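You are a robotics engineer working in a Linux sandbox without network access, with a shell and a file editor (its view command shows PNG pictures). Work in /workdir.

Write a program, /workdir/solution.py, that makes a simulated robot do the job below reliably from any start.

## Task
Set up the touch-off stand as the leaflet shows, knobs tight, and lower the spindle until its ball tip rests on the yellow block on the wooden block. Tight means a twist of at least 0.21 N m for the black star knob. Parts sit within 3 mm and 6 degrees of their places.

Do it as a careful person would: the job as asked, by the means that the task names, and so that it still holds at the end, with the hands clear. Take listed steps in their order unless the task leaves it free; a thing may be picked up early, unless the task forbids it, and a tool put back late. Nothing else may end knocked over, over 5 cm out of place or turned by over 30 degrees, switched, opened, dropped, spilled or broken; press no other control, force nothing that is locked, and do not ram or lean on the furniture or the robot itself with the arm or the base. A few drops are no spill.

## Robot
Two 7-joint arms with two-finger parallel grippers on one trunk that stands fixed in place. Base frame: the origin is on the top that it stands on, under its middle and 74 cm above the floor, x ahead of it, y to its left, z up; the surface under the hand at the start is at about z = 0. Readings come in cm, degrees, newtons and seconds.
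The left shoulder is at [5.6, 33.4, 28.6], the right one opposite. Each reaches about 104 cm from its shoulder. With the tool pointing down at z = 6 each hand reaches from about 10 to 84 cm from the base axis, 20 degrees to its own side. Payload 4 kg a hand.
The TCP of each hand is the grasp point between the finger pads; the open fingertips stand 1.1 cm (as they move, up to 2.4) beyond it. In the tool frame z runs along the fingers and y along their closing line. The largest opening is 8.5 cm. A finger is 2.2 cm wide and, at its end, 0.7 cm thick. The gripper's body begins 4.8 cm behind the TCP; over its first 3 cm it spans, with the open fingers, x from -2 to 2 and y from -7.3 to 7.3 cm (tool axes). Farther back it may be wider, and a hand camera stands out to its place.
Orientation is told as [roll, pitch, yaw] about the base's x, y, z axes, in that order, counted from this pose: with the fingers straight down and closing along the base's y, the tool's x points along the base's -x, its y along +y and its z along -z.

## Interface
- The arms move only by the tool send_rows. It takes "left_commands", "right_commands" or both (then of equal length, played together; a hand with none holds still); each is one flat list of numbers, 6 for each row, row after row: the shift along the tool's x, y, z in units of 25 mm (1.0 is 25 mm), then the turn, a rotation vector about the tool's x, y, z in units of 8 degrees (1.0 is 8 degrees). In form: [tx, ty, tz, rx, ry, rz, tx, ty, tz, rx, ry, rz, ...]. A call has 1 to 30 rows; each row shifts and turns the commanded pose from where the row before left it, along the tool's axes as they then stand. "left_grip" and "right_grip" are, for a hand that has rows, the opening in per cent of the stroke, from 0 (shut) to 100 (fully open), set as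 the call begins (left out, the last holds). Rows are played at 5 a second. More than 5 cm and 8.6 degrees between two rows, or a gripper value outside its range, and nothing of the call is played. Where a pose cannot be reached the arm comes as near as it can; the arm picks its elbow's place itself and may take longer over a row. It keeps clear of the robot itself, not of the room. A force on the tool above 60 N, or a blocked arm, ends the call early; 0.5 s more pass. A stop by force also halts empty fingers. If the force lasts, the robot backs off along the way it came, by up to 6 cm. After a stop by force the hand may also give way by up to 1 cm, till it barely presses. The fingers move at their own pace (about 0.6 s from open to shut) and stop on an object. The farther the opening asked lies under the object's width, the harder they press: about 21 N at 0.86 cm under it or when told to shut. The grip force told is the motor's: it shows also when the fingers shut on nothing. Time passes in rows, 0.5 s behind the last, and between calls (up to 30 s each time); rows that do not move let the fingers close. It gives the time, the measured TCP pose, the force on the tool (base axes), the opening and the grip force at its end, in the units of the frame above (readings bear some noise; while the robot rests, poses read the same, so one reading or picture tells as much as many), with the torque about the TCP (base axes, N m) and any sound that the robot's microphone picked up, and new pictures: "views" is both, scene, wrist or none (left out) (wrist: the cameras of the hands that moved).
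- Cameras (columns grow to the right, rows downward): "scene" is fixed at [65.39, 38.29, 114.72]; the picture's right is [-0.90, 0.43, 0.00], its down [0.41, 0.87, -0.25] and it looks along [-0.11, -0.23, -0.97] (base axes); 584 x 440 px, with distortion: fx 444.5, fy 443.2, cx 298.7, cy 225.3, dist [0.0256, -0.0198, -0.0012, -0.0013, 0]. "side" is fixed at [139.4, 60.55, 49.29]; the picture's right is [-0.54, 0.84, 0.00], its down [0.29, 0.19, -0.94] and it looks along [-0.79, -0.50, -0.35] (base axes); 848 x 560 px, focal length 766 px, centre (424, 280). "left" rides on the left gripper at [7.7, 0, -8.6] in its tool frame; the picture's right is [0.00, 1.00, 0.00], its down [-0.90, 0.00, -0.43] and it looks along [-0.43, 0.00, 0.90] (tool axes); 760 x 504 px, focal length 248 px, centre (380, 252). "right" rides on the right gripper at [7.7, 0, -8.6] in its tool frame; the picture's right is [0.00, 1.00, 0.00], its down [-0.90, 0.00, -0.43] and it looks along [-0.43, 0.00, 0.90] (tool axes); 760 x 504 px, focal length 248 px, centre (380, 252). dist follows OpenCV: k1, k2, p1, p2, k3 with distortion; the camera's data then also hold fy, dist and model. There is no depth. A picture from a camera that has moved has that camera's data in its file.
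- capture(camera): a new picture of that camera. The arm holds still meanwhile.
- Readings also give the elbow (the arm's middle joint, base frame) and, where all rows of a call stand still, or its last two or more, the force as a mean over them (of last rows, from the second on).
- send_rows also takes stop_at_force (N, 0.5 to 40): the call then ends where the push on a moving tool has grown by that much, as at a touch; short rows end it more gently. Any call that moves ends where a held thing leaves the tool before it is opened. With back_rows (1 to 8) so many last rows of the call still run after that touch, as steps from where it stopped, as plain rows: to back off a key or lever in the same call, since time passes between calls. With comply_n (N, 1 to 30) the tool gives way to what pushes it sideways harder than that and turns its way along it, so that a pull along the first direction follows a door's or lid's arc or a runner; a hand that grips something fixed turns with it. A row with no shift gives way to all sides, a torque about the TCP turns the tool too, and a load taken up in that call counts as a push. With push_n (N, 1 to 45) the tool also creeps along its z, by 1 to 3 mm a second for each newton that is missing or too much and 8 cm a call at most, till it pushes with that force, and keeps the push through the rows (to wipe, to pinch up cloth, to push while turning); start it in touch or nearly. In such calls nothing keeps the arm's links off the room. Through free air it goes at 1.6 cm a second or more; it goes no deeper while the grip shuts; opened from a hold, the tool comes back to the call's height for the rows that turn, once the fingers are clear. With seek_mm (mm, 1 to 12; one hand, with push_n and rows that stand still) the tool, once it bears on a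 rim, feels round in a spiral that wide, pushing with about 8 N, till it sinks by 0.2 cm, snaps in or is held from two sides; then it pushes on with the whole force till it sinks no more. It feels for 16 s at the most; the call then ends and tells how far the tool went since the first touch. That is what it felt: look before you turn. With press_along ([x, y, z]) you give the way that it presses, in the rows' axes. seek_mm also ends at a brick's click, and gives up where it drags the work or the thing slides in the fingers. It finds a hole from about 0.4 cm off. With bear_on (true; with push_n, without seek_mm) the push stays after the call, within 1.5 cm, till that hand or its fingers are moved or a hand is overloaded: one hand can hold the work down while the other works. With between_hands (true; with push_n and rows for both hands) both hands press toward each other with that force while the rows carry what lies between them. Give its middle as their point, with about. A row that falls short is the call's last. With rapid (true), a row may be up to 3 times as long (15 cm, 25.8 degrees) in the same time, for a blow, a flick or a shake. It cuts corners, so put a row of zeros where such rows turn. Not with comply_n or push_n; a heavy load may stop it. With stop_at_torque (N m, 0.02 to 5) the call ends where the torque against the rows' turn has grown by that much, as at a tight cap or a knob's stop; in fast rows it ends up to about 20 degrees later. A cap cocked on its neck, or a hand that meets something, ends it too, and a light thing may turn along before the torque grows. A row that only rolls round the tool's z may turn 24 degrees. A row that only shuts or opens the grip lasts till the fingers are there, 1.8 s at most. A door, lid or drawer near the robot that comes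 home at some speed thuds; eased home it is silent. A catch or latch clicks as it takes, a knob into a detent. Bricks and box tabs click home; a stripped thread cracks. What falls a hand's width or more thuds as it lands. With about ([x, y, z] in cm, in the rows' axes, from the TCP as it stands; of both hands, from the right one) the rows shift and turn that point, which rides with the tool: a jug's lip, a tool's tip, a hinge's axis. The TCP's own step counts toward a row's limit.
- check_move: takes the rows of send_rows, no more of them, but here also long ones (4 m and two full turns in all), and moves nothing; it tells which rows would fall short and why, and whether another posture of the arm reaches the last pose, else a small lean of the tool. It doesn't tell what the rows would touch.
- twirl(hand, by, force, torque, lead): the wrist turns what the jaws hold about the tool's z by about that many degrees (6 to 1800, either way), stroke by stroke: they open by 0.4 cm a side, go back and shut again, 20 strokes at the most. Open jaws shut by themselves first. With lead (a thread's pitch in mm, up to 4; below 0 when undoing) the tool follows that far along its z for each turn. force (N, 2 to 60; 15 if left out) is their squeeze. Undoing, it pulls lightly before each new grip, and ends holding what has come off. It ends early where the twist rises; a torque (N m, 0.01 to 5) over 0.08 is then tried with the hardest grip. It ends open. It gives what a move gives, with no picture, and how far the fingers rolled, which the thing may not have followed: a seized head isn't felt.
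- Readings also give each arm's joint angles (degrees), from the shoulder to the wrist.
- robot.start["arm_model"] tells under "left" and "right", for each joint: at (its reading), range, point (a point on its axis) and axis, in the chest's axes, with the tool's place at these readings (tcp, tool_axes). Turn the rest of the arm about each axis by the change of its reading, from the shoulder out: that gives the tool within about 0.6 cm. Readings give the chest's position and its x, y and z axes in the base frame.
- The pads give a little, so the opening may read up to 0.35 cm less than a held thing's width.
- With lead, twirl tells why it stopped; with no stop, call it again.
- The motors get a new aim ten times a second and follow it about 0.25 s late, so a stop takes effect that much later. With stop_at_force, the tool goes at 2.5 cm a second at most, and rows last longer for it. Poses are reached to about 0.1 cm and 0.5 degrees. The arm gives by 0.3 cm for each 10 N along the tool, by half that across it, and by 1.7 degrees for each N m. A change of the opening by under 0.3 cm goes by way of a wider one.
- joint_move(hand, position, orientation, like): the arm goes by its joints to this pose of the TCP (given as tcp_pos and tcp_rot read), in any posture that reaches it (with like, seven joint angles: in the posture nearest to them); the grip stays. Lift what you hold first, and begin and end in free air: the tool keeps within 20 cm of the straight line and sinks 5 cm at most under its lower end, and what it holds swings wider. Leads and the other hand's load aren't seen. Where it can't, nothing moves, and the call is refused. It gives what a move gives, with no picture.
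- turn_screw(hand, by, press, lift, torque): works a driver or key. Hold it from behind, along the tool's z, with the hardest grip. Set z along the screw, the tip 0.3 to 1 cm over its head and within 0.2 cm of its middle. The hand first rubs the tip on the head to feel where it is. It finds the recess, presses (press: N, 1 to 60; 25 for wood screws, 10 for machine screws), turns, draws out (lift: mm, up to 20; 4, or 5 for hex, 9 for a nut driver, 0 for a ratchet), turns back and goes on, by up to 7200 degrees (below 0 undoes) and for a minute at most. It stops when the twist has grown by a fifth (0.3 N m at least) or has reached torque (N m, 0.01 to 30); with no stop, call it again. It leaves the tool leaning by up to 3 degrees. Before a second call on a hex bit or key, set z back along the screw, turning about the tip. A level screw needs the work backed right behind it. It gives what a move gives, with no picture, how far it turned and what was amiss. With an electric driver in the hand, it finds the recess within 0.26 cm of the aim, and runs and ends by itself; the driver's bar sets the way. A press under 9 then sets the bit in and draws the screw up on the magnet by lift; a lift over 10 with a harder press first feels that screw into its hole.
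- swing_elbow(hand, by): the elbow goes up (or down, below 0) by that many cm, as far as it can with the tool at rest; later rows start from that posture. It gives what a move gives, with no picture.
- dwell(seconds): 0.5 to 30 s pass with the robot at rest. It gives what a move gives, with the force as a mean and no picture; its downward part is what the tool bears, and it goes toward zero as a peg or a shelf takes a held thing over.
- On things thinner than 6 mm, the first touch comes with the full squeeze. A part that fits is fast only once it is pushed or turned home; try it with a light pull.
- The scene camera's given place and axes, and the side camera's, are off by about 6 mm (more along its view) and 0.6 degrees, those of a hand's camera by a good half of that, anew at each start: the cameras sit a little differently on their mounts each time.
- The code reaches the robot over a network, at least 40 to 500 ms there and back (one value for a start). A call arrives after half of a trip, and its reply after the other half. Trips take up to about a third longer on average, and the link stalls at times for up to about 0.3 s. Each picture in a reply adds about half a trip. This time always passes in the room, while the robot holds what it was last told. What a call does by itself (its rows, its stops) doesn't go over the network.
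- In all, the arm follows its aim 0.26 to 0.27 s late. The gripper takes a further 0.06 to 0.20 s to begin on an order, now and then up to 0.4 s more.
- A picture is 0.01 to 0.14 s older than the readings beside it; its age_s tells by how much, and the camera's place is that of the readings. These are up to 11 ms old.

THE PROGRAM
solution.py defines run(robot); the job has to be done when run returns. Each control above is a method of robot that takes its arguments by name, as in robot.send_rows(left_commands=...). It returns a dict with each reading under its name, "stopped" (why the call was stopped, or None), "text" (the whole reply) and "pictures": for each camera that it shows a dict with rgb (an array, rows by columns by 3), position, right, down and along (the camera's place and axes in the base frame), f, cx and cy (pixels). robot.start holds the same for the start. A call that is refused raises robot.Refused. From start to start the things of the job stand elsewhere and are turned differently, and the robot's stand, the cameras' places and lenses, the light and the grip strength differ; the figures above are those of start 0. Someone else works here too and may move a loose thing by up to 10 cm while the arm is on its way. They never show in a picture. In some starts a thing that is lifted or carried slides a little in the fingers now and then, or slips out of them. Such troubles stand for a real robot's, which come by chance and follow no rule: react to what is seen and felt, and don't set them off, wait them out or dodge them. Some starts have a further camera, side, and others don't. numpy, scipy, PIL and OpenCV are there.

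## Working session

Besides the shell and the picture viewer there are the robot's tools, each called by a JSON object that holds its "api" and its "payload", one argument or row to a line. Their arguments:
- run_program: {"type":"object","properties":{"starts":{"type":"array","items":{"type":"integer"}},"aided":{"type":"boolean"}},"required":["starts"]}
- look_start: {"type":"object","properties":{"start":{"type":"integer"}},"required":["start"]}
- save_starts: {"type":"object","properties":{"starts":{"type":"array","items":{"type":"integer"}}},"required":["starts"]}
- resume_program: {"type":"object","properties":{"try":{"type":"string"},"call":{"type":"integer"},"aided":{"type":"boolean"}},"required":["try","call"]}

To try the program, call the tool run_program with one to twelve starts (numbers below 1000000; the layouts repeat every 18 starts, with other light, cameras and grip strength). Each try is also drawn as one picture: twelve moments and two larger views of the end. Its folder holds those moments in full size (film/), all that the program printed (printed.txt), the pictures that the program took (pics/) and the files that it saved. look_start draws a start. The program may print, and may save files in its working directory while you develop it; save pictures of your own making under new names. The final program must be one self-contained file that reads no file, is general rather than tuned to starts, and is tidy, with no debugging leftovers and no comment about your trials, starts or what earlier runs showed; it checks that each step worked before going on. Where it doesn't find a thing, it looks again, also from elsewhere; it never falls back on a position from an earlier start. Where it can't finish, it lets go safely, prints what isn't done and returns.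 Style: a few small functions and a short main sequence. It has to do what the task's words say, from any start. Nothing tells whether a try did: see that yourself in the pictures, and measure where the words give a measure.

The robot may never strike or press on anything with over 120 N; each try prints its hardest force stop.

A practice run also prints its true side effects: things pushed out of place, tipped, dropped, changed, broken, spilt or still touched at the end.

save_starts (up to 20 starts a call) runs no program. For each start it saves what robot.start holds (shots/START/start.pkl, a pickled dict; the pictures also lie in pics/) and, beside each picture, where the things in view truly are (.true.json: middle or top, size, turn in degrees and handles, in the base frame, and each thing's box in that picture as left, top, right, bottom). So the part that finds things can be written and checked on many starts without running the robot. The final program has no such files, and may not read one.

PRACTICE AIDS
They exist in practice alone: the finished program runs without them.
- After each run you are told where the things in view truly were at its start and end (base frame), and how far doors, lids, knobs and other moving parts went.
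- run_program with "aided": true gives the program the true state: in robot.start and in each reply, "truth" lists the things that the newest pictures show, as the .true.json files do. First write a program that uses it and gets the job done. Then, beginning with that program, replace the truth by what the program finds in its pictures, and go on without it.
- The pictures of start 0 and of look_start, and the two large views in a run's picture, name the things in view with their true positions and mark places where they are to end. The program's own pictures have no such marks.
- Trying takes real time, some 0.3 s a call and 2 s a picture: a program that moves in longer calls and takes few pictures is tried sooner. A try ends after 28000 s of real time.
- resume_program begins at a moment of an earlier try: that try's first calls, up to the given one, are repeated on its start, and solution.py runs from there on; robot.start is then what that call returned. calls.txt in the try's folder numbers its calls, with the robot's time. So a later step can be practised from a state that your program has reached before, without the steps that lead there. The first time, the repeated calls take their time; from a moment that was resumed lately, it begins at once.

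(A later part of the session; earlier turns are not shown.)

{"api": "run_program", "payload": {
  "starts": [3,8,12,17,19,34,23,32],
  "aided": true
}}

```text
start 3: the program ran to its end; ended at 1119 s after 323 calls; force stops 0; side effects: none; picture: runs/010_start3/film.png
truly, at the start (base frame, cm): small wooden block middle [53.7, -32.7, 2.1], turned -176.0 degrees; yellow setting block middle [54.2, 1.3, 1.2], turned -14.0 degrees; blue bridge middle [29.3, -8.9, 0.8], turned 98.0 degrees; brass guide bushing middle [58.6, -24.1, 1.6], turned -4.0 degrees; bench spindle middle [68.5, -19.2, 1.8], turned 86.0 degrees; black star knob middle [96.4, 0.3, 1.2], turned -19.0 degrees; black star knob middle [65.0, 1.2, 1.2], turned -3.0 degrees; touch-off leaflet middle [58.9, 16.6, 13.3], turned 2.0 degrees
truly, at the end (base frame, cm): small wooden block middle [60.0, -9.5, 3.5], turned 180.0 degrees; yellow setting block middle [60.0, -9.5, 6.2], turned 0.0 degrees; blue bridge middle [60.0, -9.5, 12.6], turned 0.0 degrees; brass guide bushing middle [60.0, -9.5, 12.8], turned -15.0 degrees; bench spindle middle [60.0, -9.4, 13.8], turned 168.0 degrees; black star knob middle [51.2, -9.5, 14.6], turned -27.0 degrees; black star knob middle [68.8, -9.5, 14.6], turned -31.0 degrees
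.  ] tilt 90
  [263 t969/1540] study spindle True err [ 0.02 -0.    0.02] true tilt 90
  [270 t985/1553] picked spindle right tilt 7 width 3.65 off [ 0.    0.   -0.02  0.    0.    0.  ]
  [273 t996/1567] gauge 0.06 0.09 0.08 0.09 0.09 slid [0. 0. 0.] ry 0.0 err [-2.75 -2.68 -1.42] true tilt 46
      stop 277 send_rows stopped in row 26 (right hand): the force on the tool changed by as mu [59.37, -10.31, 19.04] [-0.3, 0.7, -2.8] [-0.04, 0.03, -0.03] []
  [277 t1007/1580] lowered 0.90 off [ 0.15 -0.14  0.9  -0.04 -0.3   0.05] tool tilt 83
the spindle did not come home
  [280 t1013/1588] gauge 0.09 0.10 0.10 0.10 0.11 slid [0. 0. 0.] ry 0.0 err [-2.68 -2.65 -1.46] true tilt 45
      stop 284 send_rows stopped in row 26 (right hand): the force on the tool changed by as mu [59.02, -10.49, 19.06] [0.8, 0.2, -1.7] [-0.06, 0.07, -0.04] []
  [284 t1024/1601] lowered 0.92 off [-0.04 -0.03  0.92 -0.1  -0.5   0.06] tool tilt 83
the spindle did not come home
  [287 t1030/1610] gauge 0.09 0.11 0.10 0.11 0.06 slid [ 0. -0.  0.] ry 0.0 err [-2.62 -2.57 -1.35] true tilt 44
      stop 291 send_rows stopped in row 27 (right hand): the force on the tool changed by as mu [59.15, -10.25, 19.08] [-0.3, -0.2, -2.9] [-0.07, 0.04, 0.02] []
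  [291 t1041/1623] lowered 0.94 off [-0.03  0.04  0.94 -0.15 -0.7   0.06] tool tilt 83
the spindle did not come home
      REFUSED 293 joint_move it found no way there; nothing moved
  [296 t1056/1645] gauge 0.26 0.29 0.36 0.28 0.39 slid [-0.12  0.   -0.96] ry -24.1 err [ 0.69 -1.28  4.75] true tilt 44
  [300 t1065/1656] lowered -inf off [ 1.12  0.1  -0.08  0.06  0.08 -0.19] tool tilt 17
  [302 t1070/1661] lay_down done
  [305 t1076/1671] recognise spindle merit 0.74 shown 1.00 moved [-0.01 -0.03  1.13] tilt 90
  [305 t1076/1671] study spindle True err [-0.06 -0.04  0.02] true tilt 90
  [312 t1091/1684] picked spindle right tilt 7 width 3.55 off [-0.01  0.   -0.05  0.    0.    0.  ]
  [315 t1096/1692] gauge 0.46 0.56 0.55 0.55 0.45 slid [ 0.04  0.   -0.01] ry 1.0 err [-0.03  0.02  0.02] true tilt 0
      stop 319 send_rows stopped in row 30 (right hand): the force on the tool changed by as mu [60.48, -11.27, 16.29] [-0.3, -0.2, -2.8] [-0.05, 0.04, -0.01] []
  [319 t1108/1706] lowered 0.05 off [-0.03  0.01  0.05  0.05 -0.13  0.15] tool tilt 81
  [322 t1115/1712] seated? spindle True 0.65 [-0.02 -0.02 -0.02 -0.53 -0.33 -0.  ] err [ 0.   -0.09 -0.01] true tilt 1
The stand is set up and the spindle rests on the block.
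  [323 t1119/1715] end 05:35:04

start 8: the program ran to its end; ended at 1080 s after 292 calls; force stops 0; side effects: none; picture: runs/010_start8/film.png
truly, at the start (base frame, cm): small wooden block middle [68.1, -22.8, 2.1], turned 4.0 degrees; yellow setting block middle [22.2, -18.6, 1.2], turned -1.0 degrees; blue bridge middle [37.8, -15.3, 0.8], turned 123.0 degrees; brass guide bushing middle [92.3, -6.5, 1.6], turned 163.0 degrees; bench spindle middle [62.1, 6.0, 1.8], turned 65.0 degrees; black star knob middle [83.7, -4.2, 1.2], turned 34.0 degrees; black star knob middle [67.0, 7.2, 1.5], turned -152.0 degrees; touch-off leaflet middle [64.2, 19.1, 13.3], turned -9.0 degrees
truly, at the end (base frame, cm): small wooden block middle [60.1, -9.5, 3.5], turned 0.0 degrees; yellow setting block middle [60.1, -9.5, 6.2], turned 0.0 degrees; blue bridge middle [60.0, -9.5, 12.6], turned 180.0 degrees; brass guide bushing middle [60.0, -9.4, 12.8], turned 106.0 degrees; bench spindle middle [60.0, -9.5, 13.8], turned 92.0 degrees; black star knob middle [51.2, -9.5, 14.6], turned 66.0 degrees; black star knob middle [68.8, -9.5, 14.6], turned -141.0 degrees
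6] [2.9, 0.5, 0.7] [-0.07, -0.1, -0.02] []
  [235 t955/1509] lowered 0.39 off [-0.06  0.01  0.39 -0.16  0.1   0.09] tool tilt 38
the bushing did not come home
  [238 t960/1518] gauge 0.73 0.69 0.70 0.75 0.75 slid [0. 0. 0.] ry 0.0 err [-0.05  0.02  0.04] true tilt 0
      stop 242 send_rows stopped in row 7 (right hand): the force on the tool changed by as muc [59.75, -9.36, 16.84] [-0.4, 1.0, 0.2] [0.0, -0.03, -0.02] []
  [242 t968/1527] lowered 1.47 off [-0.07  0.01  1.47 -0.08  0.1   0.03] tool tilt 38
the bushing did not come home
  [245 t974/1538] gauge 0.83 0.82 0.80 0.84 0.84 slid [-0.  0. -0.] ry 0.0 err [0.02 0.04 0.03] true tilt 0
      stop 249 send_rows stopped in row 7 (right hand): the force on the tool changed by as muc [58.24, -29.47, 3.46] [-0.7, 0.4, 0.3] [-0.02, 0.04, 0.02] []
  [249 t983/1548] lowered -0.01 off [ 0.08 -0.09 -0.01 -0.   -0.1  -0.2 ] tool tilt 37
  [251 t988/1551] lay_down done
  [254 t995/1564] recognise bushing merit 0.85 shown 1.00 moved [-0.02 -0.04  0.01] tilt 0
  [254 t995/1564] study bushing True err [-0.01  0.   -0.05] true tilt 0
  [261 t1009/1582] picked bushing right tilt 0 width 4.93 off [-0.09  0.    0.04  0.   -0.1   0.  ]
  [263 t1012/1587] gauge 0.69 0.74 0.74 0.77 0.76 slid [0. 0. 0.] ry 0.0 err [ 0.02  0.04 -0.05] true tilt 0
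      stop 267 send_rows stopped in row 14 (right hand): the force on the tool changed by as mu [59.96, -9.37, 15.5] [0.9, -0.9, 0.9] [-0.03, -0.03, 0.0] []
  [267 t1021/1598] lowered -0.26 off [ 0.05 -0.02 -0.26 -0.1  -0.1   0.17] tool tilt 0
  [270 t1026/1605] seated? bushing True 0.74 [-0.02 -0.01  0.09  0.23  0.32  0.  ] err [ 0.01  0.01 -0.05] true tilt 0
  [274 t1037/1619] recognise spindle merit 0.79 shown 1.00 moved [-0.16  0.13 -0.05] tilt 89
  [274 t1037/1619] study spindle True err [-0.11  0.08 -0.15] true tilt 90
  [281 t1052/1633] picked spindle right tilt 43 width 3.58 off [ 0.21  0.   -0.12  0.    0.11  0.  ]
  [284 t1058/1645] gauge 0.51 0.67 0.52 0.67 0.58 slid [ 0.1  0.  -0.1] ry 0.7 err [ 0.09 -0.16 -0.02] true tilt 1
      stop 288 send_rows stopped in row 29 (right hand): the force on the tool changed by as mu [59.7, -8.95, 17.45] [0.3, -0.8, -4.3] [-0.02, 0.01, -0.03] []
  [288 t1070/1662] lowered -0.03 off [ 0.05  0.07 -0.03  0.36 -0.01  0.22] tool tilt 44
  [291 t1076/1670] seated? spindle True 0.57 [-0.04  0.06  0.    0.84  0.58 -0.8 ] err [ 0.01  0.01 -0.01] true tilt 2
The stand is set up and the spindle rests on the block.
  [292 t1080/1673] end 05:34:27

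start 12: the program ran to its end; ended at 933 s after 244 calls; force stops 0; side effects: none; picture: runs/010_start12/film.png
truly, at the start (base frame, cm): small wooden block middle [72.5, 25.2, 2.1], turned 117.0 degrees; yellow setting block middle [74.6, 11.9, 1.2], turned -25.0 degrees; blue bridge middle [88.4, 0.0, 0.8], turned -67.0 degrees; brass guide bushing middle [17.6, -1.6, 1.6], turned -17.0 degrees; bench spindle middle [13.3, 15.6, 1.8], turned -113.0 degrees; black star knob middle [31.4, -6.2, 1.2], turned 36.0 degrees; black star knob middle [25.6, 5.4, 1.2], turned -99.0 degrees; touch-off leaflet middle [55.5, -20.1, 13.3], turned 179.0 degrees
truly, at the end (base frame, cm): small wooden block middle [50.1, 9.5, 3.5], turned 180.0 degrees; yellow setting block middle [50.1, 9.4, 6.2], turned 0.0 degrees; blue bridge middle [50.0, 9.6, 12.6], turned 0.0 degrees; brass guide bushing middle [50.0, 9.5, 12.8], turned 50.0 degrees; bench spindle middle [50.0, 9.6, 13.8], turned -108.0 degrees; black star knob middle [41.2, 9.5, 14.6], turned 80.0 degrees; black star knob middle [58.8, 9.5, 14.6], turned -28.0 degrees
2, 9.49, 16.57] [8.2, 29.6, -36.5, 102.4, 20.9, 54.9, 45.8] []
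  [174 t771/1350] recognise bushing merit 0.89 shown 1.00 moved [0.03 0.06 0.  ] tilt 0
  [174 t771/1350] study bushing True err [-0.   -0.04 -0.05] true tilt 0
      stop 181 send_rows stopped in row 2 (left hand): the held thing left the tool; the comman [17.82, -1.78, 6.91] [-0.3, -0.9, 0.0] [0.01, 0.0, 0.02] []
the bushing left the fingers
  [185 t786/1371] search done
  [188 t797/1384] recognise bushing merit 0.90 shown 1.00 moved [-0.01  0.01  0.  ] tilt 0
  [188 t797/1384] study bushing True err [ 0.02 -0.03 -0.05] true tilt 0
  [195 t814/1394] picked bushing left tilt 0 width 5.04 off [ 0.08  0.   -0.09  0.    0.1   0.  ]
  [197 t816/1400] gauge 0.70 0.78 0.79 0.79 0.80 slid [ 0.    0.   -0.05] ry -1.0 err [0.01 0.02 0.04] true tilt 0
      stop 201 send_rows stopped in row 14 (left hand): the force on the tool changed by as muc [50.02, 9.5, 15.51] [0.0, 0.8, 1.4] [0.06, 0.02, 0.03] []
  [201 t827/1408] lowered 0.02 off [-0.01  0.    0.02  0.    0.12 -0.04] tool tilt 1
  [204 t832/1414] seated? bushing True 0.74 [ 0.01  0.04  0.09  0.23 -0.21 -0.  ] err [-0.03 -0.   -0.05] true tilt 0
  [209 t846/1430] recognise spindle merit 0.78 shown 1.00 moved [0.06 0.03 0.  ] tilt 90
  [209 t846/1430] study spindle True err [-0.07 -0.01  0.02] true tilt 90
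  [216 t862/1441] picked spindle right tilt 0 width 3.65 off [ 0.02  0.    0.01  0.   -0.2   0.  ]
      stop 217 joint_move stopped (right hand): the held thing left the tool; the commanded pose [30.59, 16.02, 22.99] [-0.5, -0.1, 0.4] [-0.03, 0.03, -0.07] ['heard: thud']
the spindle left the fingers
  [221 t868/1455] search done
  [226 t886/1480] recognise spindle merit 0.74 shown 1.00 moved [-0.19  0.05  0.  ] tilt 90
  [226 t886/1480] study spindle True err [-0.15 -0.03  0.02] true tilt 90
  [233 t902/1497] picked spindle left tilt 45 width 3.58 off [-0.07  0.    0.01  0.   -0.    0.  ]
  [236 t910/1511] gauge 0.53 0.70 0.68 0.70 0.50 slid [ 0.08 -0.   -0.08] ry 0.8 err [ 0.05 -0.03  0.01] true tilt 1
      stop 240 send_rows stopped in row 29 (left hand): the force on the tool changed by as muc [49.62, 8.83, 17.25] [0.4, -0.8, -2.9] [-0.06, 0.05, -0.03] []
  [240 t923/1525] lowered 0.03 off [ 0.   -0.07  0.03 -0.21  0.15 -0.34] tool tilt 44
  [243 t930/1535] seated? spindle True 0.58 [ 0.05  0.09  0.02  1.05 -0.52 -0.  ] err [-0.03 -0.1  -0.01] true tilt 1
The stand is set up and the spindle rests on the block.
  [244 t933/1538] end 05:32:14

start 17: the program ran to its end; ended at 1468 s after 269 calls; force stops 0; side effects: none; picture: runs/010_start17/film.png
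truly, at the start (base frame, cm): small wooden block middle [47.5, -1.6, 2.1], turned 3.0 degrees; yellow setting block middle [58.7, 26.2, 1.2], turned -47.0 degrees; blue bridge middle [79.4, -1.1, 0.8], turned 134.0 degrees; brass guide bushing middle [20.6, 6.7, 1.6], turned -119.0 degrees; bench spindle middle [-0.1, 12.9, 1.8], turned -175.0 degrees; black star knob middle [25.8, 22.1, 1.2], turned -156.0 degrees; black star knob middle [39.8, 22.8, 1.2], turned -137.0 degrees; touch-off leaflet middle [41.2, -21.7, 13.3], turned 168.0 degrees
truly, at the end (base frame, cm): small wooden block middle [40.1, 9.6, 3.5], turned 0.0 degrees; yellow setting block middle [40.0, 9.5, 6.2], turned 1.0 degrees; blue bridge middle [40.0, 9.5, 12.6], turned -180.0 degrees; brass guide bushing middle [15.2, 1.2, 1.6], turned 5.0 degrees; bench spindle middle [-0.1, 12.9, 1.8], turned -175.0 degrees; black star knob middle [31.2, 9.5, 14.6], turned -144.0 degrees; black star knob middle [48.8, 9.5, 14.6], turned -118.0 degrees
3 t1122/1799] recognise bushing merit 0.86 shown 1.00 moved [-0.  0. -0.] tilt 180
  [233 t1122/1799] study bushing True err [-0.03  0.03 -0.05] true tilt 180
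no grip suits the bushing as it lies
  [236 t1154/1847] recognise bushing merit 0.85 shown 1.00 moved [ 0.   -0.01  0.  ] tilt 180
  [236 t1154/1847] study bushing True err [-0.03  0.02 -0.05] true tilt 180
no grip suits the bushing as it lies
  [239 t1185/1896] recognise bushing merit 0.85 shown 1.00 moved [-0.  0.  0.] tilt 180
  [239 t1185/1896] study bushing True err [-0.03  0.02 -0.05] true tilt 180
no grip suits the bushing as it lies
  [242 t1213/1939] recognise bushing merit 0.84 shown 1.00 moved [-0.01  0.    0.  ] tilt 180
  [242 t1213/1939] study bushing True err [-0.05  0.02 -0.05] true tilt 180
no grip suits the bushing as it lies
  [245 t1239/1980] recognise bushing merit 0.84 shown 1.00 moved [-0. -0.  0.] tilt 180
  [245 t1239/1980] study bushing True err [-0.05  0.02 -0.05] true tilt 180
no grip suits the bushing as it lies
  [248 t1271/2030] recognise bushing merit 0.84 shown 1.00 moved [0. 0. 0.] tilt 180
  [248 t1271/2030] study bushing True err [-0.05  0.02 -0.05] true tilt 180
no grip suits the bushing as it lies
  [253 t1306/2077] recognise bushing merit 0.86 shown 1.00 moved [-0.04 -0.01  0.  ] tilt 180
  [253 t1306/2077] study bushing True err [-0.09  0.01 -0.05] true tilt 180
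no grip suits the bushing as it lies
  [256 t1339/2127] recognise bushing merit 0.86 shown 1.00 moved [ 0.   -0.01  0.  ] tilt 180
  [256 t1339/2127] study bushing True err [-0.09 -0.   -0.05] true tilt 180
no grip suits the bushing as it lies
  [259 t1372/2177] recognise bushing merit 0.83 shown 1.00 moved [0.07 0.   0.  ] tilt 180
  [259 t1372/2177] study bushing True err [-0.02 -0.   -0.05] true tilt 180
no grip suits the bushing as it lies
  [262 t1405/2228] recognise bushing merit 0.83 shown 1.00 moved [ 0. -0.  0.] tilt 180
  [262 t1405/2228] study bushing True err [-0.02 -0.   -0.05] true tilt 180
no grip suits the bushing as it lies
  [265 t1428/2262] recognise bushing merit 0.85 shown 1.00 moved [0.02 0.02 0.  ] tilt 180
  [265 t1428/2262] study bushing True err [-0.    0.02 -0.05] true tilt 180
no grip suits the bushing as it lies
  [268 t1452/2294] recognise bushing merit 0.85 shown 1.00 moved [0.01 0.01 0.  ] tilt 180
  [268 t1452/2294] study bushing True err [ 0.01  0.03 -0.05] true tilt 180
no grip suits the bushing as it lies
Not in place: bushing, spindle
  [269 t1468/2314] end 05:44:24

start 19: the program ran to its end; ended at 857 s after 206 calls; force stops 0; side effects: none; picture: runs/010_start19/film.png
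truly, at the start (base frame, cm): small wooden block middle [68.0, 20.2, 2.1], turned 66.0 degrees; yellow setting block middle [83.3, 27.1, 1.2], turned -65.0 degrees; blue bridge middle [85.5, 0.2, 0.8], turned -102.0 degrees; brass guide bushing middle [20.8, -10.8, 1.6], turned -16.0 degrees; bench spindle middle [48.8, 7.3, 3.2], turned 5.0 degrees; black star knob middle [16.7, 4.3, 1.2], turned -66.0 degrees; black star knob middle [23.6, 22.7, 1.2], turned 100.0 degrees; touch-off leaflet middle [54.8, -19.5, 13.3], turned -175.0 degrees
truly, at the end (base frame, cm): small wooden block middle [50.0, 9.5, 3.5], turned 0.0 degrees; yellow setting block middle [50.0, 9.5, 6.2], turned 1.0 degrees; blue bridge middle [50.0, 9.5, 12.6], turned -180.0 degrees; brass guide bushing middle [50.0, 9.5, 12.8], turned -13.0 degrees; bench spindle middle [49.9, 9.5, 13.8], turned 44.0 degrees; black star knob middle [41.2, 9.5, 14.6], turned -40.0 degrees; black star knob middle [58.8, 9.5, 14.6], turned 121.0 degrees
1109] recognise second knob merit 0.80 shown 1.00 moved [-0.1  -0.08  0.  ] tilt 0
  [147 t550/1109] study second knob True err [ 0.01 -0.07 -0.05] true tilt 0
  [154 t566/1128] picked second knob right tilt 0 width 3.02 off [ 0.01  0.   -0.05  0.    0.    0.  ]
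  [156 t569/1136] gauge 0.63 0.66 0.58 0.67 0.54 slid [0. 0. 0.] ry 0.0 err [-0.05 -0.07 -0.14] true tilt 0
      stop 160 send_rows stopped in row 9 (right hand): the force on the tool changed by as muc [41.18, 9.51, 17.2] [0.8, 0.6, 1.4] [-0.01, -0.01, -0.01] []
  [160 t578/1147] lowered -0.01 off [-0.01  0.02 -0.01 -0.   -0.1   0.  ] tool tilt 0
      twirl 161 940.0 6 None [41.23, 9.49, 16.94] [70.9, 42.7, 39.2, 77.4, -28.0, 69.0, -174.5] []
      twirl 162 900.0 6 None [41.18, 9.5, 16.65] [70.0, 42.5, 37.0, 77.4, -26.4, 68.3, -175.2] []
      twirl 163 295.0 4 the twist at the wrist rose to the torque asked for [41.23, 9.47, 16.57] [55.6, 39.2, 10.0, 76.9, -7.4, 64.0, -84.1] []
  [169 t771/1389] recognise bushing merit 0.86 shown 1.00 moved [-0.07  0.1   0.  ] tilt 0
  [169 t771/1389] study bushing True err [-0.02 -0.01 -0.05] true tilt 0
  [176 t787/1403] picked bushing left tilt 0 width 5.1 off [ 0.03  0.   -0.02  0.   -0.3   0.  ]
  [178 t790/1409] gauge 0.75 0.73 0.73 0.74 0.75 slid [-0.  0.  0.] ry -0.0 err [0.05 0.03 0.03] true tilt 0
      stop 182 send_rows stopped in row 14 (left hand): the force on the tool changed by as muc [49.96, 9.52, 15.49] [-0.4, -0.4, 0.3] [0.08, -0.01, 0.0] []
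  [182 t800/1419] lowered 0.02 off [-0.   -0.    0.02 -0.1   0.1   0.38] tool tilt 0
  [185 t805/1424] seated? bushing True 0.75 [ 0.03  0.02  0.12  0.13  0.81 -0.  ] err [-0.01  0.02 -0.05] true tilt 0
  [188 t814/1437] recognise spindle merit 0.82 shown 1.00 moved [ 0.06 -0.02  0.  ] tilt 90
  [188 t814/1437] study spindle True err [ 0.04 -0.01  0.02] true tilt 90
  [195 t829/1448] picked spindle left tilt 45 width 3.57 off [-0.04  0.   -0.    0.   -0.1  -0.  ]
  [198 t835/1458] gauge 0.63 0.66 0.67 0.66 0.48 slid [ 0. -0. -0.] ry 0.0 err [0.04 0.02 0.04] true tilt 0
      stop 202 send_rows stopped in row 30 (left hand): the force on the tool changed by as muc [49.59, 8.73, 17.49] [-0.1, 0.5, -2.7] [0.0, -0.03, 0.02] []
  [202 t848/1469] lowered 0.08 off [0.09 0.07 0.08 0.14 0.2  0.04] tool tilt 45
  [205 t854/1474] seated? spindle True 0.58 [-0.04  0.09 -0.02  0.68  0.87  0.  ] err [ 0.09  0.02 -0.01] true tilt 1
The stand is set up and the spindle rests on the block.
  [206 t857/1477] end 05:30:27

start 34: the program ran to its end; ended at 895 s after 243 calls; force stops 0; side effects: none; picture: runs/010_start34/film.png
truly, at the start (base frame, cm): small wooden block middle [48.2, -32.6, 2.1], turned -132.0 degrees; yellow setting block middle [29.6, -22.7, 1.2], turned -111.0 degrees; blue bridge middle [28.7, -2.8, 0.8], turned 174.0 degrees; brass guide bushing middle [65.6, -21.6, 1.6], turned 99.0 degrees; bench spindle middle [65.1, -0.6, 2.1], turned 151.0 degrees; black star knob middle [96.2, 0.3, 1.2], turned 120.0 degrees; black star knob middle [55.3, 3.2, 1.2], turned -72.0 degrees; touch-off leaflet middle [54.9, 19.2, 13.3], turned -5.0 degrees
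truly, at the end (base frame, cm): small wooden block middle [60.1, -9.5, 3.5], turned 0.0 degrees; yellow setting block middle [60.1, -9.6, 6.2], turned -180.0 degrees; blue bridge middle [60.0, -9.5, 12.6], turned 180.0 degrees; brass guide bushing middle [60.0, -9.5, 12.8], turned 154.0 degrees; bench spindle middle [60.0, -9.5, 13.8], turned 169.0 degrees; black star knob middle [51.2, -9.5, 14.6], turned -161.0 degrees; black star knob middle [68.8, -9.5, 14.6], turned -113.0 degrees
0 5 None [68.81, -9.52, 16.93] [26.3, 59.1, 21.8, 36.4, -18.7, 87.0, -153.8] []
      twirl 178 720.0 5 None [68.84, -9.5, 16.81] [26.8, 59.2, 23.6, 36.7, -20.3, 86.9, -153.7] []
      twirl 179 629.0 6 the twist at the wrist rose to the torque asked for [68.78, -9.53, 16.66] [20.3, 58.6, -0.2, 36.7, 0.0, 85.1, -13.7] []
  [185 t777/1263] recognise bushing merit 0.83 shown 1.00 moved [-0.11 -0.01  0.  ] tilt 0
  [185 t777/1263] study bushing True err [-0.01  0.02 -0.05] true tilt 0
  [192 t792/1279] picked bushing right tilt 0 width 5.01 off [-0.    0.    0.04  0.    0.2   0.  ]
      stop 193 joint_move stopped (right hand): the held thing left the tool; the commanded pose [63.01, -13.13, 25.49] [-0.1, -0.1, 0.0] [-0.01, 0.0, -0.01] ['heard: thud']
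the bushing left the fingers
  [197 t794/1293] search done
  [200 t804/1308] recognise bushing merit 0.85 shown 0.81 moved [ 0.01 -0.02  0.  ] tilt 0
  [200 t804/1308] study bushing True err [-0.01  0.04 -0.05] true tilt 0
  [207 t819/1325] picked bushing right tilt 0 width 4.99 off [-0.03  0.    0.04  0.   -0.3   0.  ]
  [210 t822/1331] gauge 0.77 0.76 0.77 0.76 0.77 slid [-0. -0.  0.] ry 0.0 err [ 0.    0.03 -0.04] true tilt 0
      stop 214 send_rows stopped in row 13 (right hand): the force on the tool changed by as mu [59.97, -9.44, 15.52] [-1.9, 0.2, -0.6] [0.03, 0.04, -0.01] []
  [214 t831/1340] lowered 0.11 off [-0.04  0.05  0.11  0.1   0.   -0.16] tool tilt 0
  [217 t836/1347] seated? bushing True 0.78 [-0.02 -0.    0.08  0.26  0.23 -0.  ] err [ 0.03 -0.   -0.05] true tilt 0
  [221 t846/1359] recognise spindle merit 0.79 shown 1.00 moved [-0.07 -0.33  0.01] tilt 90
  [221 t846/1359] study spindle True err [ 0.03 -0.    0.02] true tilt 90
  [228 t860/1372] picked spindle right tilt 0 width 3.54 off [-0.02  0.    0.05  0.    0.3   0.  ]
  [231 t866/1383] gauge 0.27 0.29 0.32 0.29 0.28 slid [-0.  0. -0.] ry 0.0 err [ 0.04 -0.04  0.02] true tilt 0
      stop 235 send_rows stopped in row 30 (right hand): the force on the tool changed by as mu [60.0, -10.58, 16.61] [-0.1, -0.2, -2.3] [0.0, -0.02, 0.0] []
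  [235 t878/1392] lowered -0.02 off [-0.03  0.01 -0.02 -0.11  0.09 -0.36] tool tilt 90
  [238 t884/1398] seated? spindle False 0.33 [-0.01  0.03  0.    0.9  -0.43 -0.  ] err [ 0.03 -0.   -0.01] true tilt 0
  [242 t892/1404] seated? spindle True 0.65 [-0.04 -0.1  -0.07 -0.14 -0.16  0.  ] err [ 0.03 -0.   -0.01] true tilt 0
The stand is set up and the spindle rests on the block.
  [243 t895/1406] end 05:30:05

start 23: the program ran to its end; ended at 892 s after 208 calls; force stops 0; side effects: none; picture: runs/010_start23/film.png
truly, at the start (base frame, cm): small wooden block middle [34.3, -23.3, 2.1], turned -157.0 degrees; yellow setting block middle [24.6, -33.3, 1.2], turned -11.0 degrees; blue bridge middle [18.9, -7.2, 0.8], turned 2.0 degrees; brass guide bushing middle [64.2, 1.7, 1.6], turned -126.0 degrees; bench spindle middle [52.4, -22.1, 1.8], turned 60.0 degrees; black star knob middle [74.2, 0.2, 1.2], turned -159.0 degrees; black star knob middle [94.2, -7.2, 1.2], turned -51.0 degrees; touch-off leaflet middle [44.4, 21.2, 13.3], turned 4.0 degrees
truly, at the end (base frame, cm): small wooden block middle [50.1, -9.5, 3.5], turned 180.0 degrees; yellow setting block middle [50.1, -9.6, 6.2], turned 0.0 degrees; blue bridge middle [50.0, -9.5, 12.6], turned 0.0 degrees; brass guide bushing middle [64.2, 1.7, 1.6], turned -126.0 degrees; bench spindle middle [52.4, -22.1, 1.8], turned 60.0 degrees; black star knob middle [61.7, -9.4, 2.6], turned -31.0 degrees; black star knob middle [41.2, -9.5, 14.6], turned -3.0 degrees
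off [ 0.08 -0.02  0.15 -0.1  -0.    0.01] tool tilt 0
      twirl 160 890.0 6 None [41.18, -9.53, 17.02] [25.7, 49.5, -51.6, 74.1, 38.8, 74.3, 167.4] []
      twirl 161 900.0 6 None [41.22, -9.49, 16.8] [23.8, 50.4, -54.4, 75.1, 40.3, 73.7, 166.1] []
      twirl 162 321.0 4 the twist at the wrist rose to the torque asked for [41.15, -9.49, 16.56] [29.8, 45.4, -39.4, 75.4, 28.7, 68.7, 107.1] []
  [168 t637/1304] probe 3.01 [[0.0, -0.08], [1.1, 0.24], [2.2, 0.16], [3.4, 0.19], [4.8, 0.21], [5.8, 0.46]]
  [175 t659/1336] recognise second knob merit 0.77 shown 1.00 moved [0.01 0.06 0.  ] tilt 0
  [175 t659/1336] study second knob True err [-0.06 -0.03 -0.05] true tilt 0
  [182 t675/1355] picked second knob right tilt 15 width 2.94 off [ 0.03  0.   -0.01 -0.   -0.1   0.  ]
      stop 183 joint_move stopped (right hand): the held thing left the tool; the commanded pose [75.69, -20.02, 17.38] [0.3, -0.5, -0.1] [0.0, 0.02, 0.01] []
the second knob left the fingers
  [187 t678/1387] search done
  [190 t715/1434] recognise second knob merit 0.60 shown 1.00 moved [-0.36 -1.36  0.  ] tilt 180
  [190 t715/1434] study second knob True err [ 0.01 -0.09 -0.05] true tilt 180
no grip suits the second knob as it lies
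  [193 t749/1505] recognise second knob merit 0.63 shown 1.00 moved [0.04 0.03 0.  ] tilt 180
  [193 t749/1505] study second knob True err [ 0.05 -0.07 -0.05] true tilt 180
no grip suits the second knob as it lies
  [196 t782/1588] recognise second knob merit 0.60 shown 1.00 moved [-0.04 -0.02  0.  ] tilt 180
  [196 t782/1588] study second knob True err [ 0.01 -0.08 -0.05] true tilt 180
no grip suits the second knob as it lies
  [199 t814/1660] recognise second knob merit 0.59 shown 1.00 moved [-0.    0.01  0.  ] tilt 180
  [199 t814/1660] study second knob True err [ 0.01 -0.08 -0.05] true tilt 180
no grip suits the second knob as it lies
  [203 t852/1725] recognise second knob merit 0.00 shown 0.00 moved [0. 0. 0.] tilt 180
  [203 t852/1729] study second knob False 
  [203 t852/1729] make_reachable done
  [207 t852/1753] search done
a place is out of sight
a place is out of sight
a place is out of sight
a place is out of sight
a place is out of sight
a place is out of sight
a place is out of sight
a place is out of sight
a place is out of sight
a place is out of sight
a place is out of sight
a place is out of sight
a place is out of sight
a place is out of sight
a place is out of sight
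Not in place: second knob, bushing, spindle
  [208 t892/2077] end 05:40:25

start 32: the program ran to its end; ended at 834 s after 192 calls; force stops 0; side effects: none; picture: runs/010_start32/film.png
truly, at the start (base frame, cm): small wooden block middle [6.8, 13.0, 2.1], turned 163.0 degrees; yellow setting block middle [19.6, 16.5, 1.2], turned 14.0 degrees; blue bridge middle [36.2, 28.8, 0.8], turned -24.0 degrees; brass guide bushing middle [34.7, -40.8, 1.6], turned -125.0 degrees; bench spindle middle [37.3, -22.4, 1.8], turned 138.0 degrees; black star knob middle [13.8, -1.4, 1.2], turned 141.0 degrees; black star knob middle [25.3, -41.7, 1.2], turned 144.0 degrees; touch-off leaflet middle [52.5, -2.4, 13.3], turned -96.0 degrees
truly, at the end (base frame, cm): small wooden block middle [25.5, -5.0, 3.5], turned 90.0 degrees; yellow setting block middle [25.5, -5.0, 6.2], turned -90.0 degrees; blue bridge middle [25.5, -5.0, 12.6], turned -90.0 degrees; brass guide bushing middle [25.5, -5.0, 12.8], turned -9.0 degrees; bench spindle middle [25.4, -5.0, 13.8], turned 107.0 degrees; black star knob middle [25.5, 3.8, 14.6], turned 149.0 degrees; black star knob middle [25.5, -13.8, 14.6], turned 70.0 degrees
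 second knob merit 0.81 shown 1.00 moved [ 0.08  0.04 -0.08] tilt 2
  [130 t514/978] study second knob True err [ 0.09  0.03 -0.12] true tilt 0
  [137 t529/995] picked second knob left tilt 2 width 2.92 off [ 0.02  0.    0.01  0.   -0.01  0.  ]
  [139 t531/1001] gauge 0.64 0.68 0.60 0.70 0.59 slid [0. 0. 0.] ry 0.0 err [ 0.06 -0.06 -0.14] true tilt 2
      stop 143 send_rows stopped in row 9 (left hand): the force on the tool changed by as much [25.5, -13.81, 17.08] [0.6, 0.3, 1.2] [-0.05, -0.04, 0.0] []
  [143 t540/1012] lowered -0.07 off [-0.03 -0.01 -0.07  0.3  -0.   -0.  ] tool tilt 0
      twirl 144 820.0 6 None [25.52, -13.81, 16.79] [35.1, 48.0, -59.8, 84.9, 41.8, 71.1, 165.4] []
      twirl 145 720.0 5 None [25.52, -13.82, 16.58] [34.4, 49.3, -62.3, 85.2, 44.2, 72.0, 163.5] []
      twirl 146 610.0 6 the twist at the wrist rose to the torque asked for [25.5, -13.83, 16.37] [52.0, 36.7, -24.7, 86.2, 16.0, 60.3, 28.8] []
  [153 t744/1268] recognise bushing merit 0.89 shown 1.00 moved [-0.03  0.03  0.  ] tilt 0
  [153 t744/1268] study bushing True err [ 0.02  0.03 -0.05] true tilt 0
  [160 t759/1286] picked bushing right tilt 8 width 5.04 off [-0.02  0.    0.06  0.   -0.   -0.  ]
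  [162 t763/1295] gauge 0.79 0.78 0.63 0.80 0.80 slid [0. 0. 0.] ry 0.0 err [-0.02 -0.04 -0.01] true tilt 0
      stop 166 send_rows stopped in row 13 (right hand): the force on the tool changed by as mu [25.52, -4.97, 15.63] [-0.5, 0.1, 0.4] [0.0, 0.04, -0.02] []
  [166 t772/1310] lowered 0.24 off [-0.03 -0.01  0.24 -0.   -0.   -0.27] tool tilt 8
  [169 t777/1318] seated? bushing True 0.72 [-0.02  0.01  0.06 -0.19 -0.19 -0.  ] err [ 0.01 -0.03 -0.05] true tilt 0
  [174 t790/1338] recognise spindle merit 0.73 shown 0.79 moved [ 0.04 -0.05  0.  ] tilt 90
  [174 t790/1338] study spindle True err [0.02 0.03 0.02] true tilt 90
  [181 t806/1357] picked spindle left tilt 29 width 3.56 off [-0.   -0.   -0.09  0.    0.4  -0.  ]
  [184 t813/1373] gauge 0.56 0.67 0.49 0.68 0.47 slid [-0.03 -0.    0.02] ry 0.5 err [-0.06  0.   -0.09] true tilt 1
      stop 188 send_rows stopped in row 30 (left hand): the force on the tool changed by as muc [26.35, -4.6, 17.19] [0.3, 1.1, -3.3] [0.06, -0.01, 0.03] []
  [188 t824/1385] lowered -0.05 off [ 0.08  0.03 -0.05 -0.1  -0.05 -0.04] tool tilt 60
  [191 t830/1392] seated? spindle True 0.42 [ 0.13  0.09 -0.01  0.56 -0.67  0.  ] err [ 0.11 -0.03 -0.01] true tilt 1
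The stand is set up and the spindle rests on the block.
  [192 t834/1395] end 05:29:11
```

```bash
cd /workdir; pkill -f "seq 1 60"; head -20 tmp/ps.log; f(){ grep -v "^      stop.*force on the tool changed\|twirl .* None" runs/010_start$1/printed.txt | cut -c1-190; }; f 3; 
```

```text
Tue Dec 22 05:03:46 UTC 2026
%CPU   RSS COMMAND
20.0  4240 sh -c for i in $(seq 1 60); do date; ps -eo pcpu,rss,args --sort=-pcpu | head -5 | cut -c1-120; sleep 120; do
 0.3     0 [kdamond.0]
 0.3 13808 /process_api --firecracker-init --addr 0.0.0.0:2024 --max-ws-buffer-size 32768 --block-local-connections --lo
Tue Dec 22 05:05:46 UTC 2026
%CPU   RSS COMMAND
 0.3     0 [kdamond.0]
 0.3 13808 /process_api --firecracker-init --addr 0.0.0.0:2024 --max-ws-buffer-size 32768 --block-local-connections --lo
 0.0  1096 line_io_tools/binary_backend --uid 1000 --gid 1000 --startup-timeout 60 --env {"AWS_CA_BUNDLE": "/etc/ssl/cer
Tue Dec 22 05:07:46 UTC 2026
%CPU   RSS COMMAND
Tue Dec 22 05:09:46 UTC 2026
%CPU   RSS COMMAND
  [0 t0/0] begin 05:06:30 ['scene', 'right', 'left', 'side']
  [10 t34/77] calibrated left [60.004, -9.504, 0.0, 0.0, 0.0, -0.075] [  7.28   0.19  -8.64 -20.18 -19.86  88.67]
  [20 t58/118] calibrated right [60.002, -9.493, 0.0, 0.0, 0.0, -0.149] [  7.76   0.12  -8.87 -19.61 -19.57  88.64]
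  [20 t58/140] leaflet [58.97 16.61 13.47] 2.4 [([58.9, 16.6, 13.3], 2.0)]
  [20 t58/370] stock [[-9.0, -44.0, 0.0], [124.0, 42.0, 0.0]] [('wood', [53.6, -32.7, 2.0]), ('yell', [54.2, 1.3, 1.2]), ('brid', [29.3, -8.8, 0.8]), ('firs', [96.6, 0.2, 1.1]), ('seco', [65
  [20 t58/370]     wooden block err [-0.09 -0.04 -0.05] true tilt 0
  [20 t58/370]     yellow block err [ 0.04  0.02 -0.  ] true tilt 0
  [20 t58/370]     bridge err [-0.01  0.06  0.  ] true tilt 0
  [20 t58/370]     first knob err [ 0.15 -0.09 -0.05] true tilt 0
  [20 t58/370]     second knob err [ 0.27 -0.24 -0.05] true tilt 0
  [20 t58/370]     bushing err [ 0.01 -0.04 -0.05] true tilt 0
  [20 t58/370]     spindle err [-0.   -0.06  0.02] true tilt 90
  [23 t94/405] recognise wooden block merit 0.80 shown 1.00 moved [0.06 0.04 0.  ] tilt 0
  [23 t94/405] study wooden block True err [-0.03  0.   -0.05] true tilt 0
  [30 t111/425] picked wooden block right tilt 8 width 5.42 off [ 0.02 -0.    0.01  0.    0.1   0.  ]
  [32 t114/434] gauge 0.74 0.76 0.76 0.73 0.73 slid [0. 0. 0.] ry -0.0 err [ 0.01  0.01 -0.04] true tilt 0
  [36 t127/456] lowered 0.01 off [ 0.02 -0.    0.01  0.2  -0.2   0.08] tool tilt 8
  [39 t136/467] seated? wooden block True 0.78 [-0.05 -0.   -0.16  0.22  0.91 -0.02] err [-0.1   0.01 -0.05] true tilt 0
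  [42 t141/478] recognise yellow block merit 0.95 shown 1.00 moved [-0.01 -0.02  0.  ] tilt 0
  [42 t141/478] study yellow block True err [ 0.03  0.01 -0.  ] true tilt 0
  [49 t157/497] picked yellow block right tilt 0 width 3.98 off [0.06 0.   0.1  0.   0.3  0.  ]
  [51 t159/503] gauge 0.78 0.82 0.82 0.84 0.84 slid [0. 0. 0.] ry 0.0 err [-0.01 -0.01  0.01] true tilt 0
  [55 t170/519] lowered 0.08 off [ 0.07  0.04  0.08  0.1  -0.2  -0.15] tool tilt 0
  [58 t177/529] seated? yellow block True 0.82 [-0.17 -0.05  0.06 -0.2   1.48  0.11] err [ 0.1   0.01 -0.  ] true tilt 0
  [62 t184/542] recognise bridge merit 0.94 shown 1.00 moved [ 0.04 -0.02  0.  ] tilt 0
  [62 t184/542] study bridge True err [0.03 0.04 0.  ] true tilt 0
  [69 t199/559] picked bridge right tilt 7 width 5.4 off [-0.05  0.   -0.03  0.    0.2   0.  ]
  [72 t204/571] gauge 0.88 0.89 0.88 0.89 0.88 slid [-0.  0.  0.] ry 0.0 err [-0.02  0.01 -0.04] true tilt 0
  [76 t214/588] lowered 0.01 off [ 0.01 -0.03  0.01 -0.2  -0.    0.02] tool tilt 7
  [79 t219/595] seated? bridge True 0.87 [ 0.01 -0.01 -0.04 -0.34  0.1  -0.1 ] err [0.   0.01 0.  ] true tilt 0
  [83 t227/612] recognise first knob merit 0.77 shown 1.00 moved [-0.18  0.04  0.  ] tilt 0
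  [83 t227/612] study first knob True err [-0.03 -0.05 -0.05] true tilt 0
  [90 t242/628] picked first knob right tilt 52 width 3.14 off [ 0.09  0.    0.05  0.   -0.2   0.  ]
  [93 t250/643] gauge 0.47 0.46 0.56 0.57 0.61 slid [ 0.13  0.   -0.1 ] ry -25.0 err [-0.12  0.01  0.06] true tilt 0
  [96 t256/654] gauge 0.51 0.52 0.52 0.52 0.56 slid [ 0.  0. -0.] ry 0.0 err [-0.04  0.02  0.21] true tilt 40
  [100 t264/666] lowered 0.40 off [ 0.3  -0.04  0.32  0.11  0.04 -0.06] tool tilt 12
  [102 t269/671] lay_down done
  [105 t276/684] recognise first knob merit 0.57 shown 1.00 moved [ 1.25  0.27 -0.26] tilt 90
  [105 t276/684] study first knob True err [-0.19 -0.08 -0.16] true tilt 90
the first knob needs another grip
  [108 t282/697] recognise first knob merit 0.55 shown 1.00 moved [ 0.01 -0.02  0.  ] tilt 90
  [108 t282/697] study first knob True err [-0.18 -0.1  -0.16] true tilt 90
  [115 t299/715] picked first knob right tilt 8 width 2.94 off [-0.03  0.    0.1   0.   -0.    0.  ]
  [117 t303/724] gauge 0.47 0.64 0.58 0.64 0.52 slid [ 0.05  0.   -0.17] ry 0.7 err [-0.06 -0.01 -0.03] true tilt 65
  [121 t312/736] lowered 0.09 off [ 0.1  -0.01 -0.01 -0.29 -0.05 -0.03] tool tilt 17
  [123 t317/742] lay_down done
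  [126 t324/755] recognise first knob merit 0.78 shown 1.00 moved [-0.38  0.46 -0.09] tilt 65
  [126 t324/755] study first knob True err [-0.03 -0.06 -0.1 ] true tilt 66
the first knob needs another grip
  [129 t330/766] recognise first knob merit 0.78 shown 1.00 moved [-0.01 -0.01  0.  ] tilt 65
  [129 t330/766] study first knob True err [-0.04 -0.06 -0.1 ] true tilt 66
  [136 t346/784] picked first knob right tilt 20 width 3.2 off [ 0.01  0.    0.09  0.   -0.2   0.  ]
  [139 t354/798] gauge 0.47 0.45 0.54 0.46 0.49 slid [0. 0. 0.] ry 0.0 err [ 0.01 -0.04 -0.12] true tilt 1
  [143 t363/810] lowered -0.03 off [-0.12 -0.01 -0.03 -0.    0.4   0.2 ] tool tilt 45
  [145 t368/816] lay_down done
  [149 t376/829] recognise first knob merit 0.78 shown 1.00 moved [-0.07 -0.03  0.03] tilt 0
  [149 t376/829] study first knob True err [ 0.04 -0.01 -0.05] true tilt 0
  [156 t391/844] picked first knob right tilt 0 width 3.19 off [-0.06  0.    0.04  0.    0.5   0.  ]
  [158 t394/850] gauge 0.48 0.49 0.48 0.50 0.48 slid [-0.  0.  0.] ry -0.0 err [-0.04  0.04 -0.  ] true tilt 0
  [162 t403/864] lowered 0.05 off [ 0.02  0.01  0.05 -0.1   0.    0.  ] tool tilt 0
      twirl 165 475.0 5 the twist at the wrist rose to the torque asked for [51.2, -9.52, 16.48] [36.2, 34.6, 13.9, 86.3, -8.3, 60.0, -74.5] []
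  [175 t597/1115] probe 3.21 [[0.1, 0.06], [1.1, 0.18], [2.4, 0.24], [3.8, 0.26], [4.9, 0.32], [6.4, 0.25], [7.5, 0.19], [8.8, 0.17], [10.0, 0.13]]
  [181 t608/1131] recognise second knob merit 0.76 shown 1.00 moved [-0.1   0.05  0.  ] tilt 0
  [181 t608/1131] study second knob True err [ 0.04 -0.03 -0.05] true tilt 0
  [188 t624/1148] picked second knob right tilt 0 width 3.16 off [ 0.08  0.   -0.03  0.    0.3   0.  ]
  [190 t626/1153] gauge 0.46 0.51 0.51 0.49 0.49 slid [-0.  0.  0.] ry 0.0 err [-0.07  0.05 -0.05] true tilt 0
  [194 t635/1164] lowered -0.04 off [-0.06  0.01 -0.04  0.1   0.    0.1 ] tool tilt 0
      twirl 197 603.0 6 the twist at the wrist rose to the torque asked for [68.78, -9.51, 16.57] [19.3, 59.4, -4.2, 35.4, 3.7, 86.2, 8.3] []
  [202 t836/1385] recognise bushing merit 0.88 shown 1.00 moved [-0.06 -0.06  0.  ] tilt 0
  [202 t836/1385] study bushing True err [ 0.03 -0.   -0.05] true tilt 0
  [209 t852/1397] picked bushing right tilt 8 width 4.97 off [ 0.06  0.    0.01  0.   -0.    0.  ]
  [212 t856/1403] gauge 0.51 0.84 0.82 0.83 0.82 slid [0.04 0.   0.33] ry -0.5 err [-0.05  0.02  0.01] true tilt 1
  [216 t865/1411] lowered -0.12 off [-0.01  0.02 -0.12 -0.1  -0.02 -0.16] tool tilt 7
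  [219 t870/1416] seated? bushing True 0.72 [ 0.05 -0.    0.07 -0.03  0.39  0.  ] err [ 0.    0.01 -0.05] true tilt 0
  [223 t876/1426] recognise spindle merit 0.76 shown 1.00 moved [-0.05  0.03  0.  ] tilt 90
  [223 t876/1426] study spindle True err [-0.01 -0.02  0.02] true tilt 90
  [230 t891/1436] picked spindle right tilt 7 width 3.55 off [-0.03  0.    0.13  0.    0.1   0.  ]
      stop 232 joint_move stopped (right hand): the held thing left the tool; the commanded pose [82.57, -22.2, 29.85] [-0.3, 1.1, -0.3] [0.09, -0.16, -0.13] ['heard: thud, thud, thud']
the spindle left the fingers
  [236 t901/1454] search done
  [239 t914/1469] recognise spindle merit 0.73 shown 0.64 moved [ 0.48 -0.03  0.  ] tilt 90
  [239 t914/1469] study spindle True err [0.   0.08 0.02] true tilt 90
the spindle needs another grip
  [242 t920/1482] recognise spindle merit 0.72 shown 0.76 moved [-0.01  0.01  0.  ] tilt 90
  [242 t920/1482] study spindle True err [-0.01  0.09  0.02] true tilt 90
      stop 249 send_rows stopped in row 5 (right hand): the arm was blocked; the commanded pose [102.38, -26.62, 2.69] [1.0, 0.2, -0.4] [0.02, -0.17, 0.02] []
  [249 t938/1495] picked spindle right tilt 56 width 3.56 off [-0.17  0.    0.05  0.   -0.2   0.  ]
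  [252 t944/1509] gauge 0.54 0.71 0.71 0.73 0.74 slid [-0.13  0.    0.08] ry 3.3 err [-0.03  0.02  0.08] true tilt 85
the spindle left the fingers
  [259 t954/1527] search done
  [263 t969/1540] recognise spindle merit 0.78 shown 1.00 moved [ 0.49 -0.09  0.  ] tilt 90
  [263 t969/1540] study spindle True err [ 0.02 -0.    0.02] true tilt 90
  [270 t985/1553] picked spindle right tilt 7 width 3.65 off [ 0.    0.   -0.02  0.    0.    0.  ]
  [273 t996/1567] gauge 0.06 0.09 0.08 0.09 0.09 slid [0. 0. 0.] ry 0.0 err [-2.75 -2.68 -1.42] true tilt 46
  [277 t1007/1580] lowered 0.90 off [ 0.15 -0.14  0.9  -0.04 -0.3   0.05] tool tilt 83
the spindle did not come home
  [280 t1013/1588] gauge 0.09 0.10 0.10 0.10 0.11 slid [0. 0. 0.] ry 0.0 err [-2.68 -2.65 -1.46] true tilt 45
  [284 t1024/1601] lowered 0.92 off [-0.04 -0.03  0.92 -0.1  -0.5   0.06] tool tilt 83
the spindle did not come home
  [287 t1030/1610] gauge 0.09 0.11 0.10 0.11 0.06 slid [ 0. -0.  0.] ry 0.0 err [-2.62 -2.57 -1.35] true tilt 44
  [291 t1041/1623] lowered 0.94 off [-0.03  0.04  0.94 -0.15 -0.7   0.06] tool tilt 83
the spindle did not come home
      REFUSED 293 joint_move it found no way there; nothing moved
  [296 t1056/1645] gauge 0.26 0.29 0.36 0.28 0.39 slid [-0.12  0.   -0.96] ry -24.1 err [ 0.69 -1.28  4.75] true tilt 44
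  [300 t1065/1656] lowered -inf off [ 1.12  0.1  -0.08  0.06  0.08 -0.19] tool tilt 17
  [302 t1070/1661] lay_down done
  [305 t1076/1671] recognise spindle merit 0.74 shown 1.00 moved [-0.01 -0.03  1.13] tilt 90
  [305 t1076/1671] study spindle True err [-0.06 -0.04  0.02] true tilt 90
  [312 t1091/1684] picked spindle right tilt 7 width 3.55 off [-0.01  0.   -0.05  0.    0.    0.  ]
  [315 t1096/1692] gauge 0.46 0.56 0.55 0.55 0.45 slid [ 0.04  0.   -0.01] ry 1.0 err [-0.03  0.02  0.02] true tilt 0
  [319 t1108/1706] lowered 0.05 off [-0.03  0.01  0.05  0.05 -0.13  0.15] tool tilt 81
  [322 t1115/1712] seated? spindle True 0.65 [-0.02 -0.02 -0.02 -0.53 -0.33 -0.  ] err [ 0.   -0.09 -0.01] true tilt 1
The stand is set up and the spindle rests on the block.
  [323 t1119/1715] end 05:35:04
```

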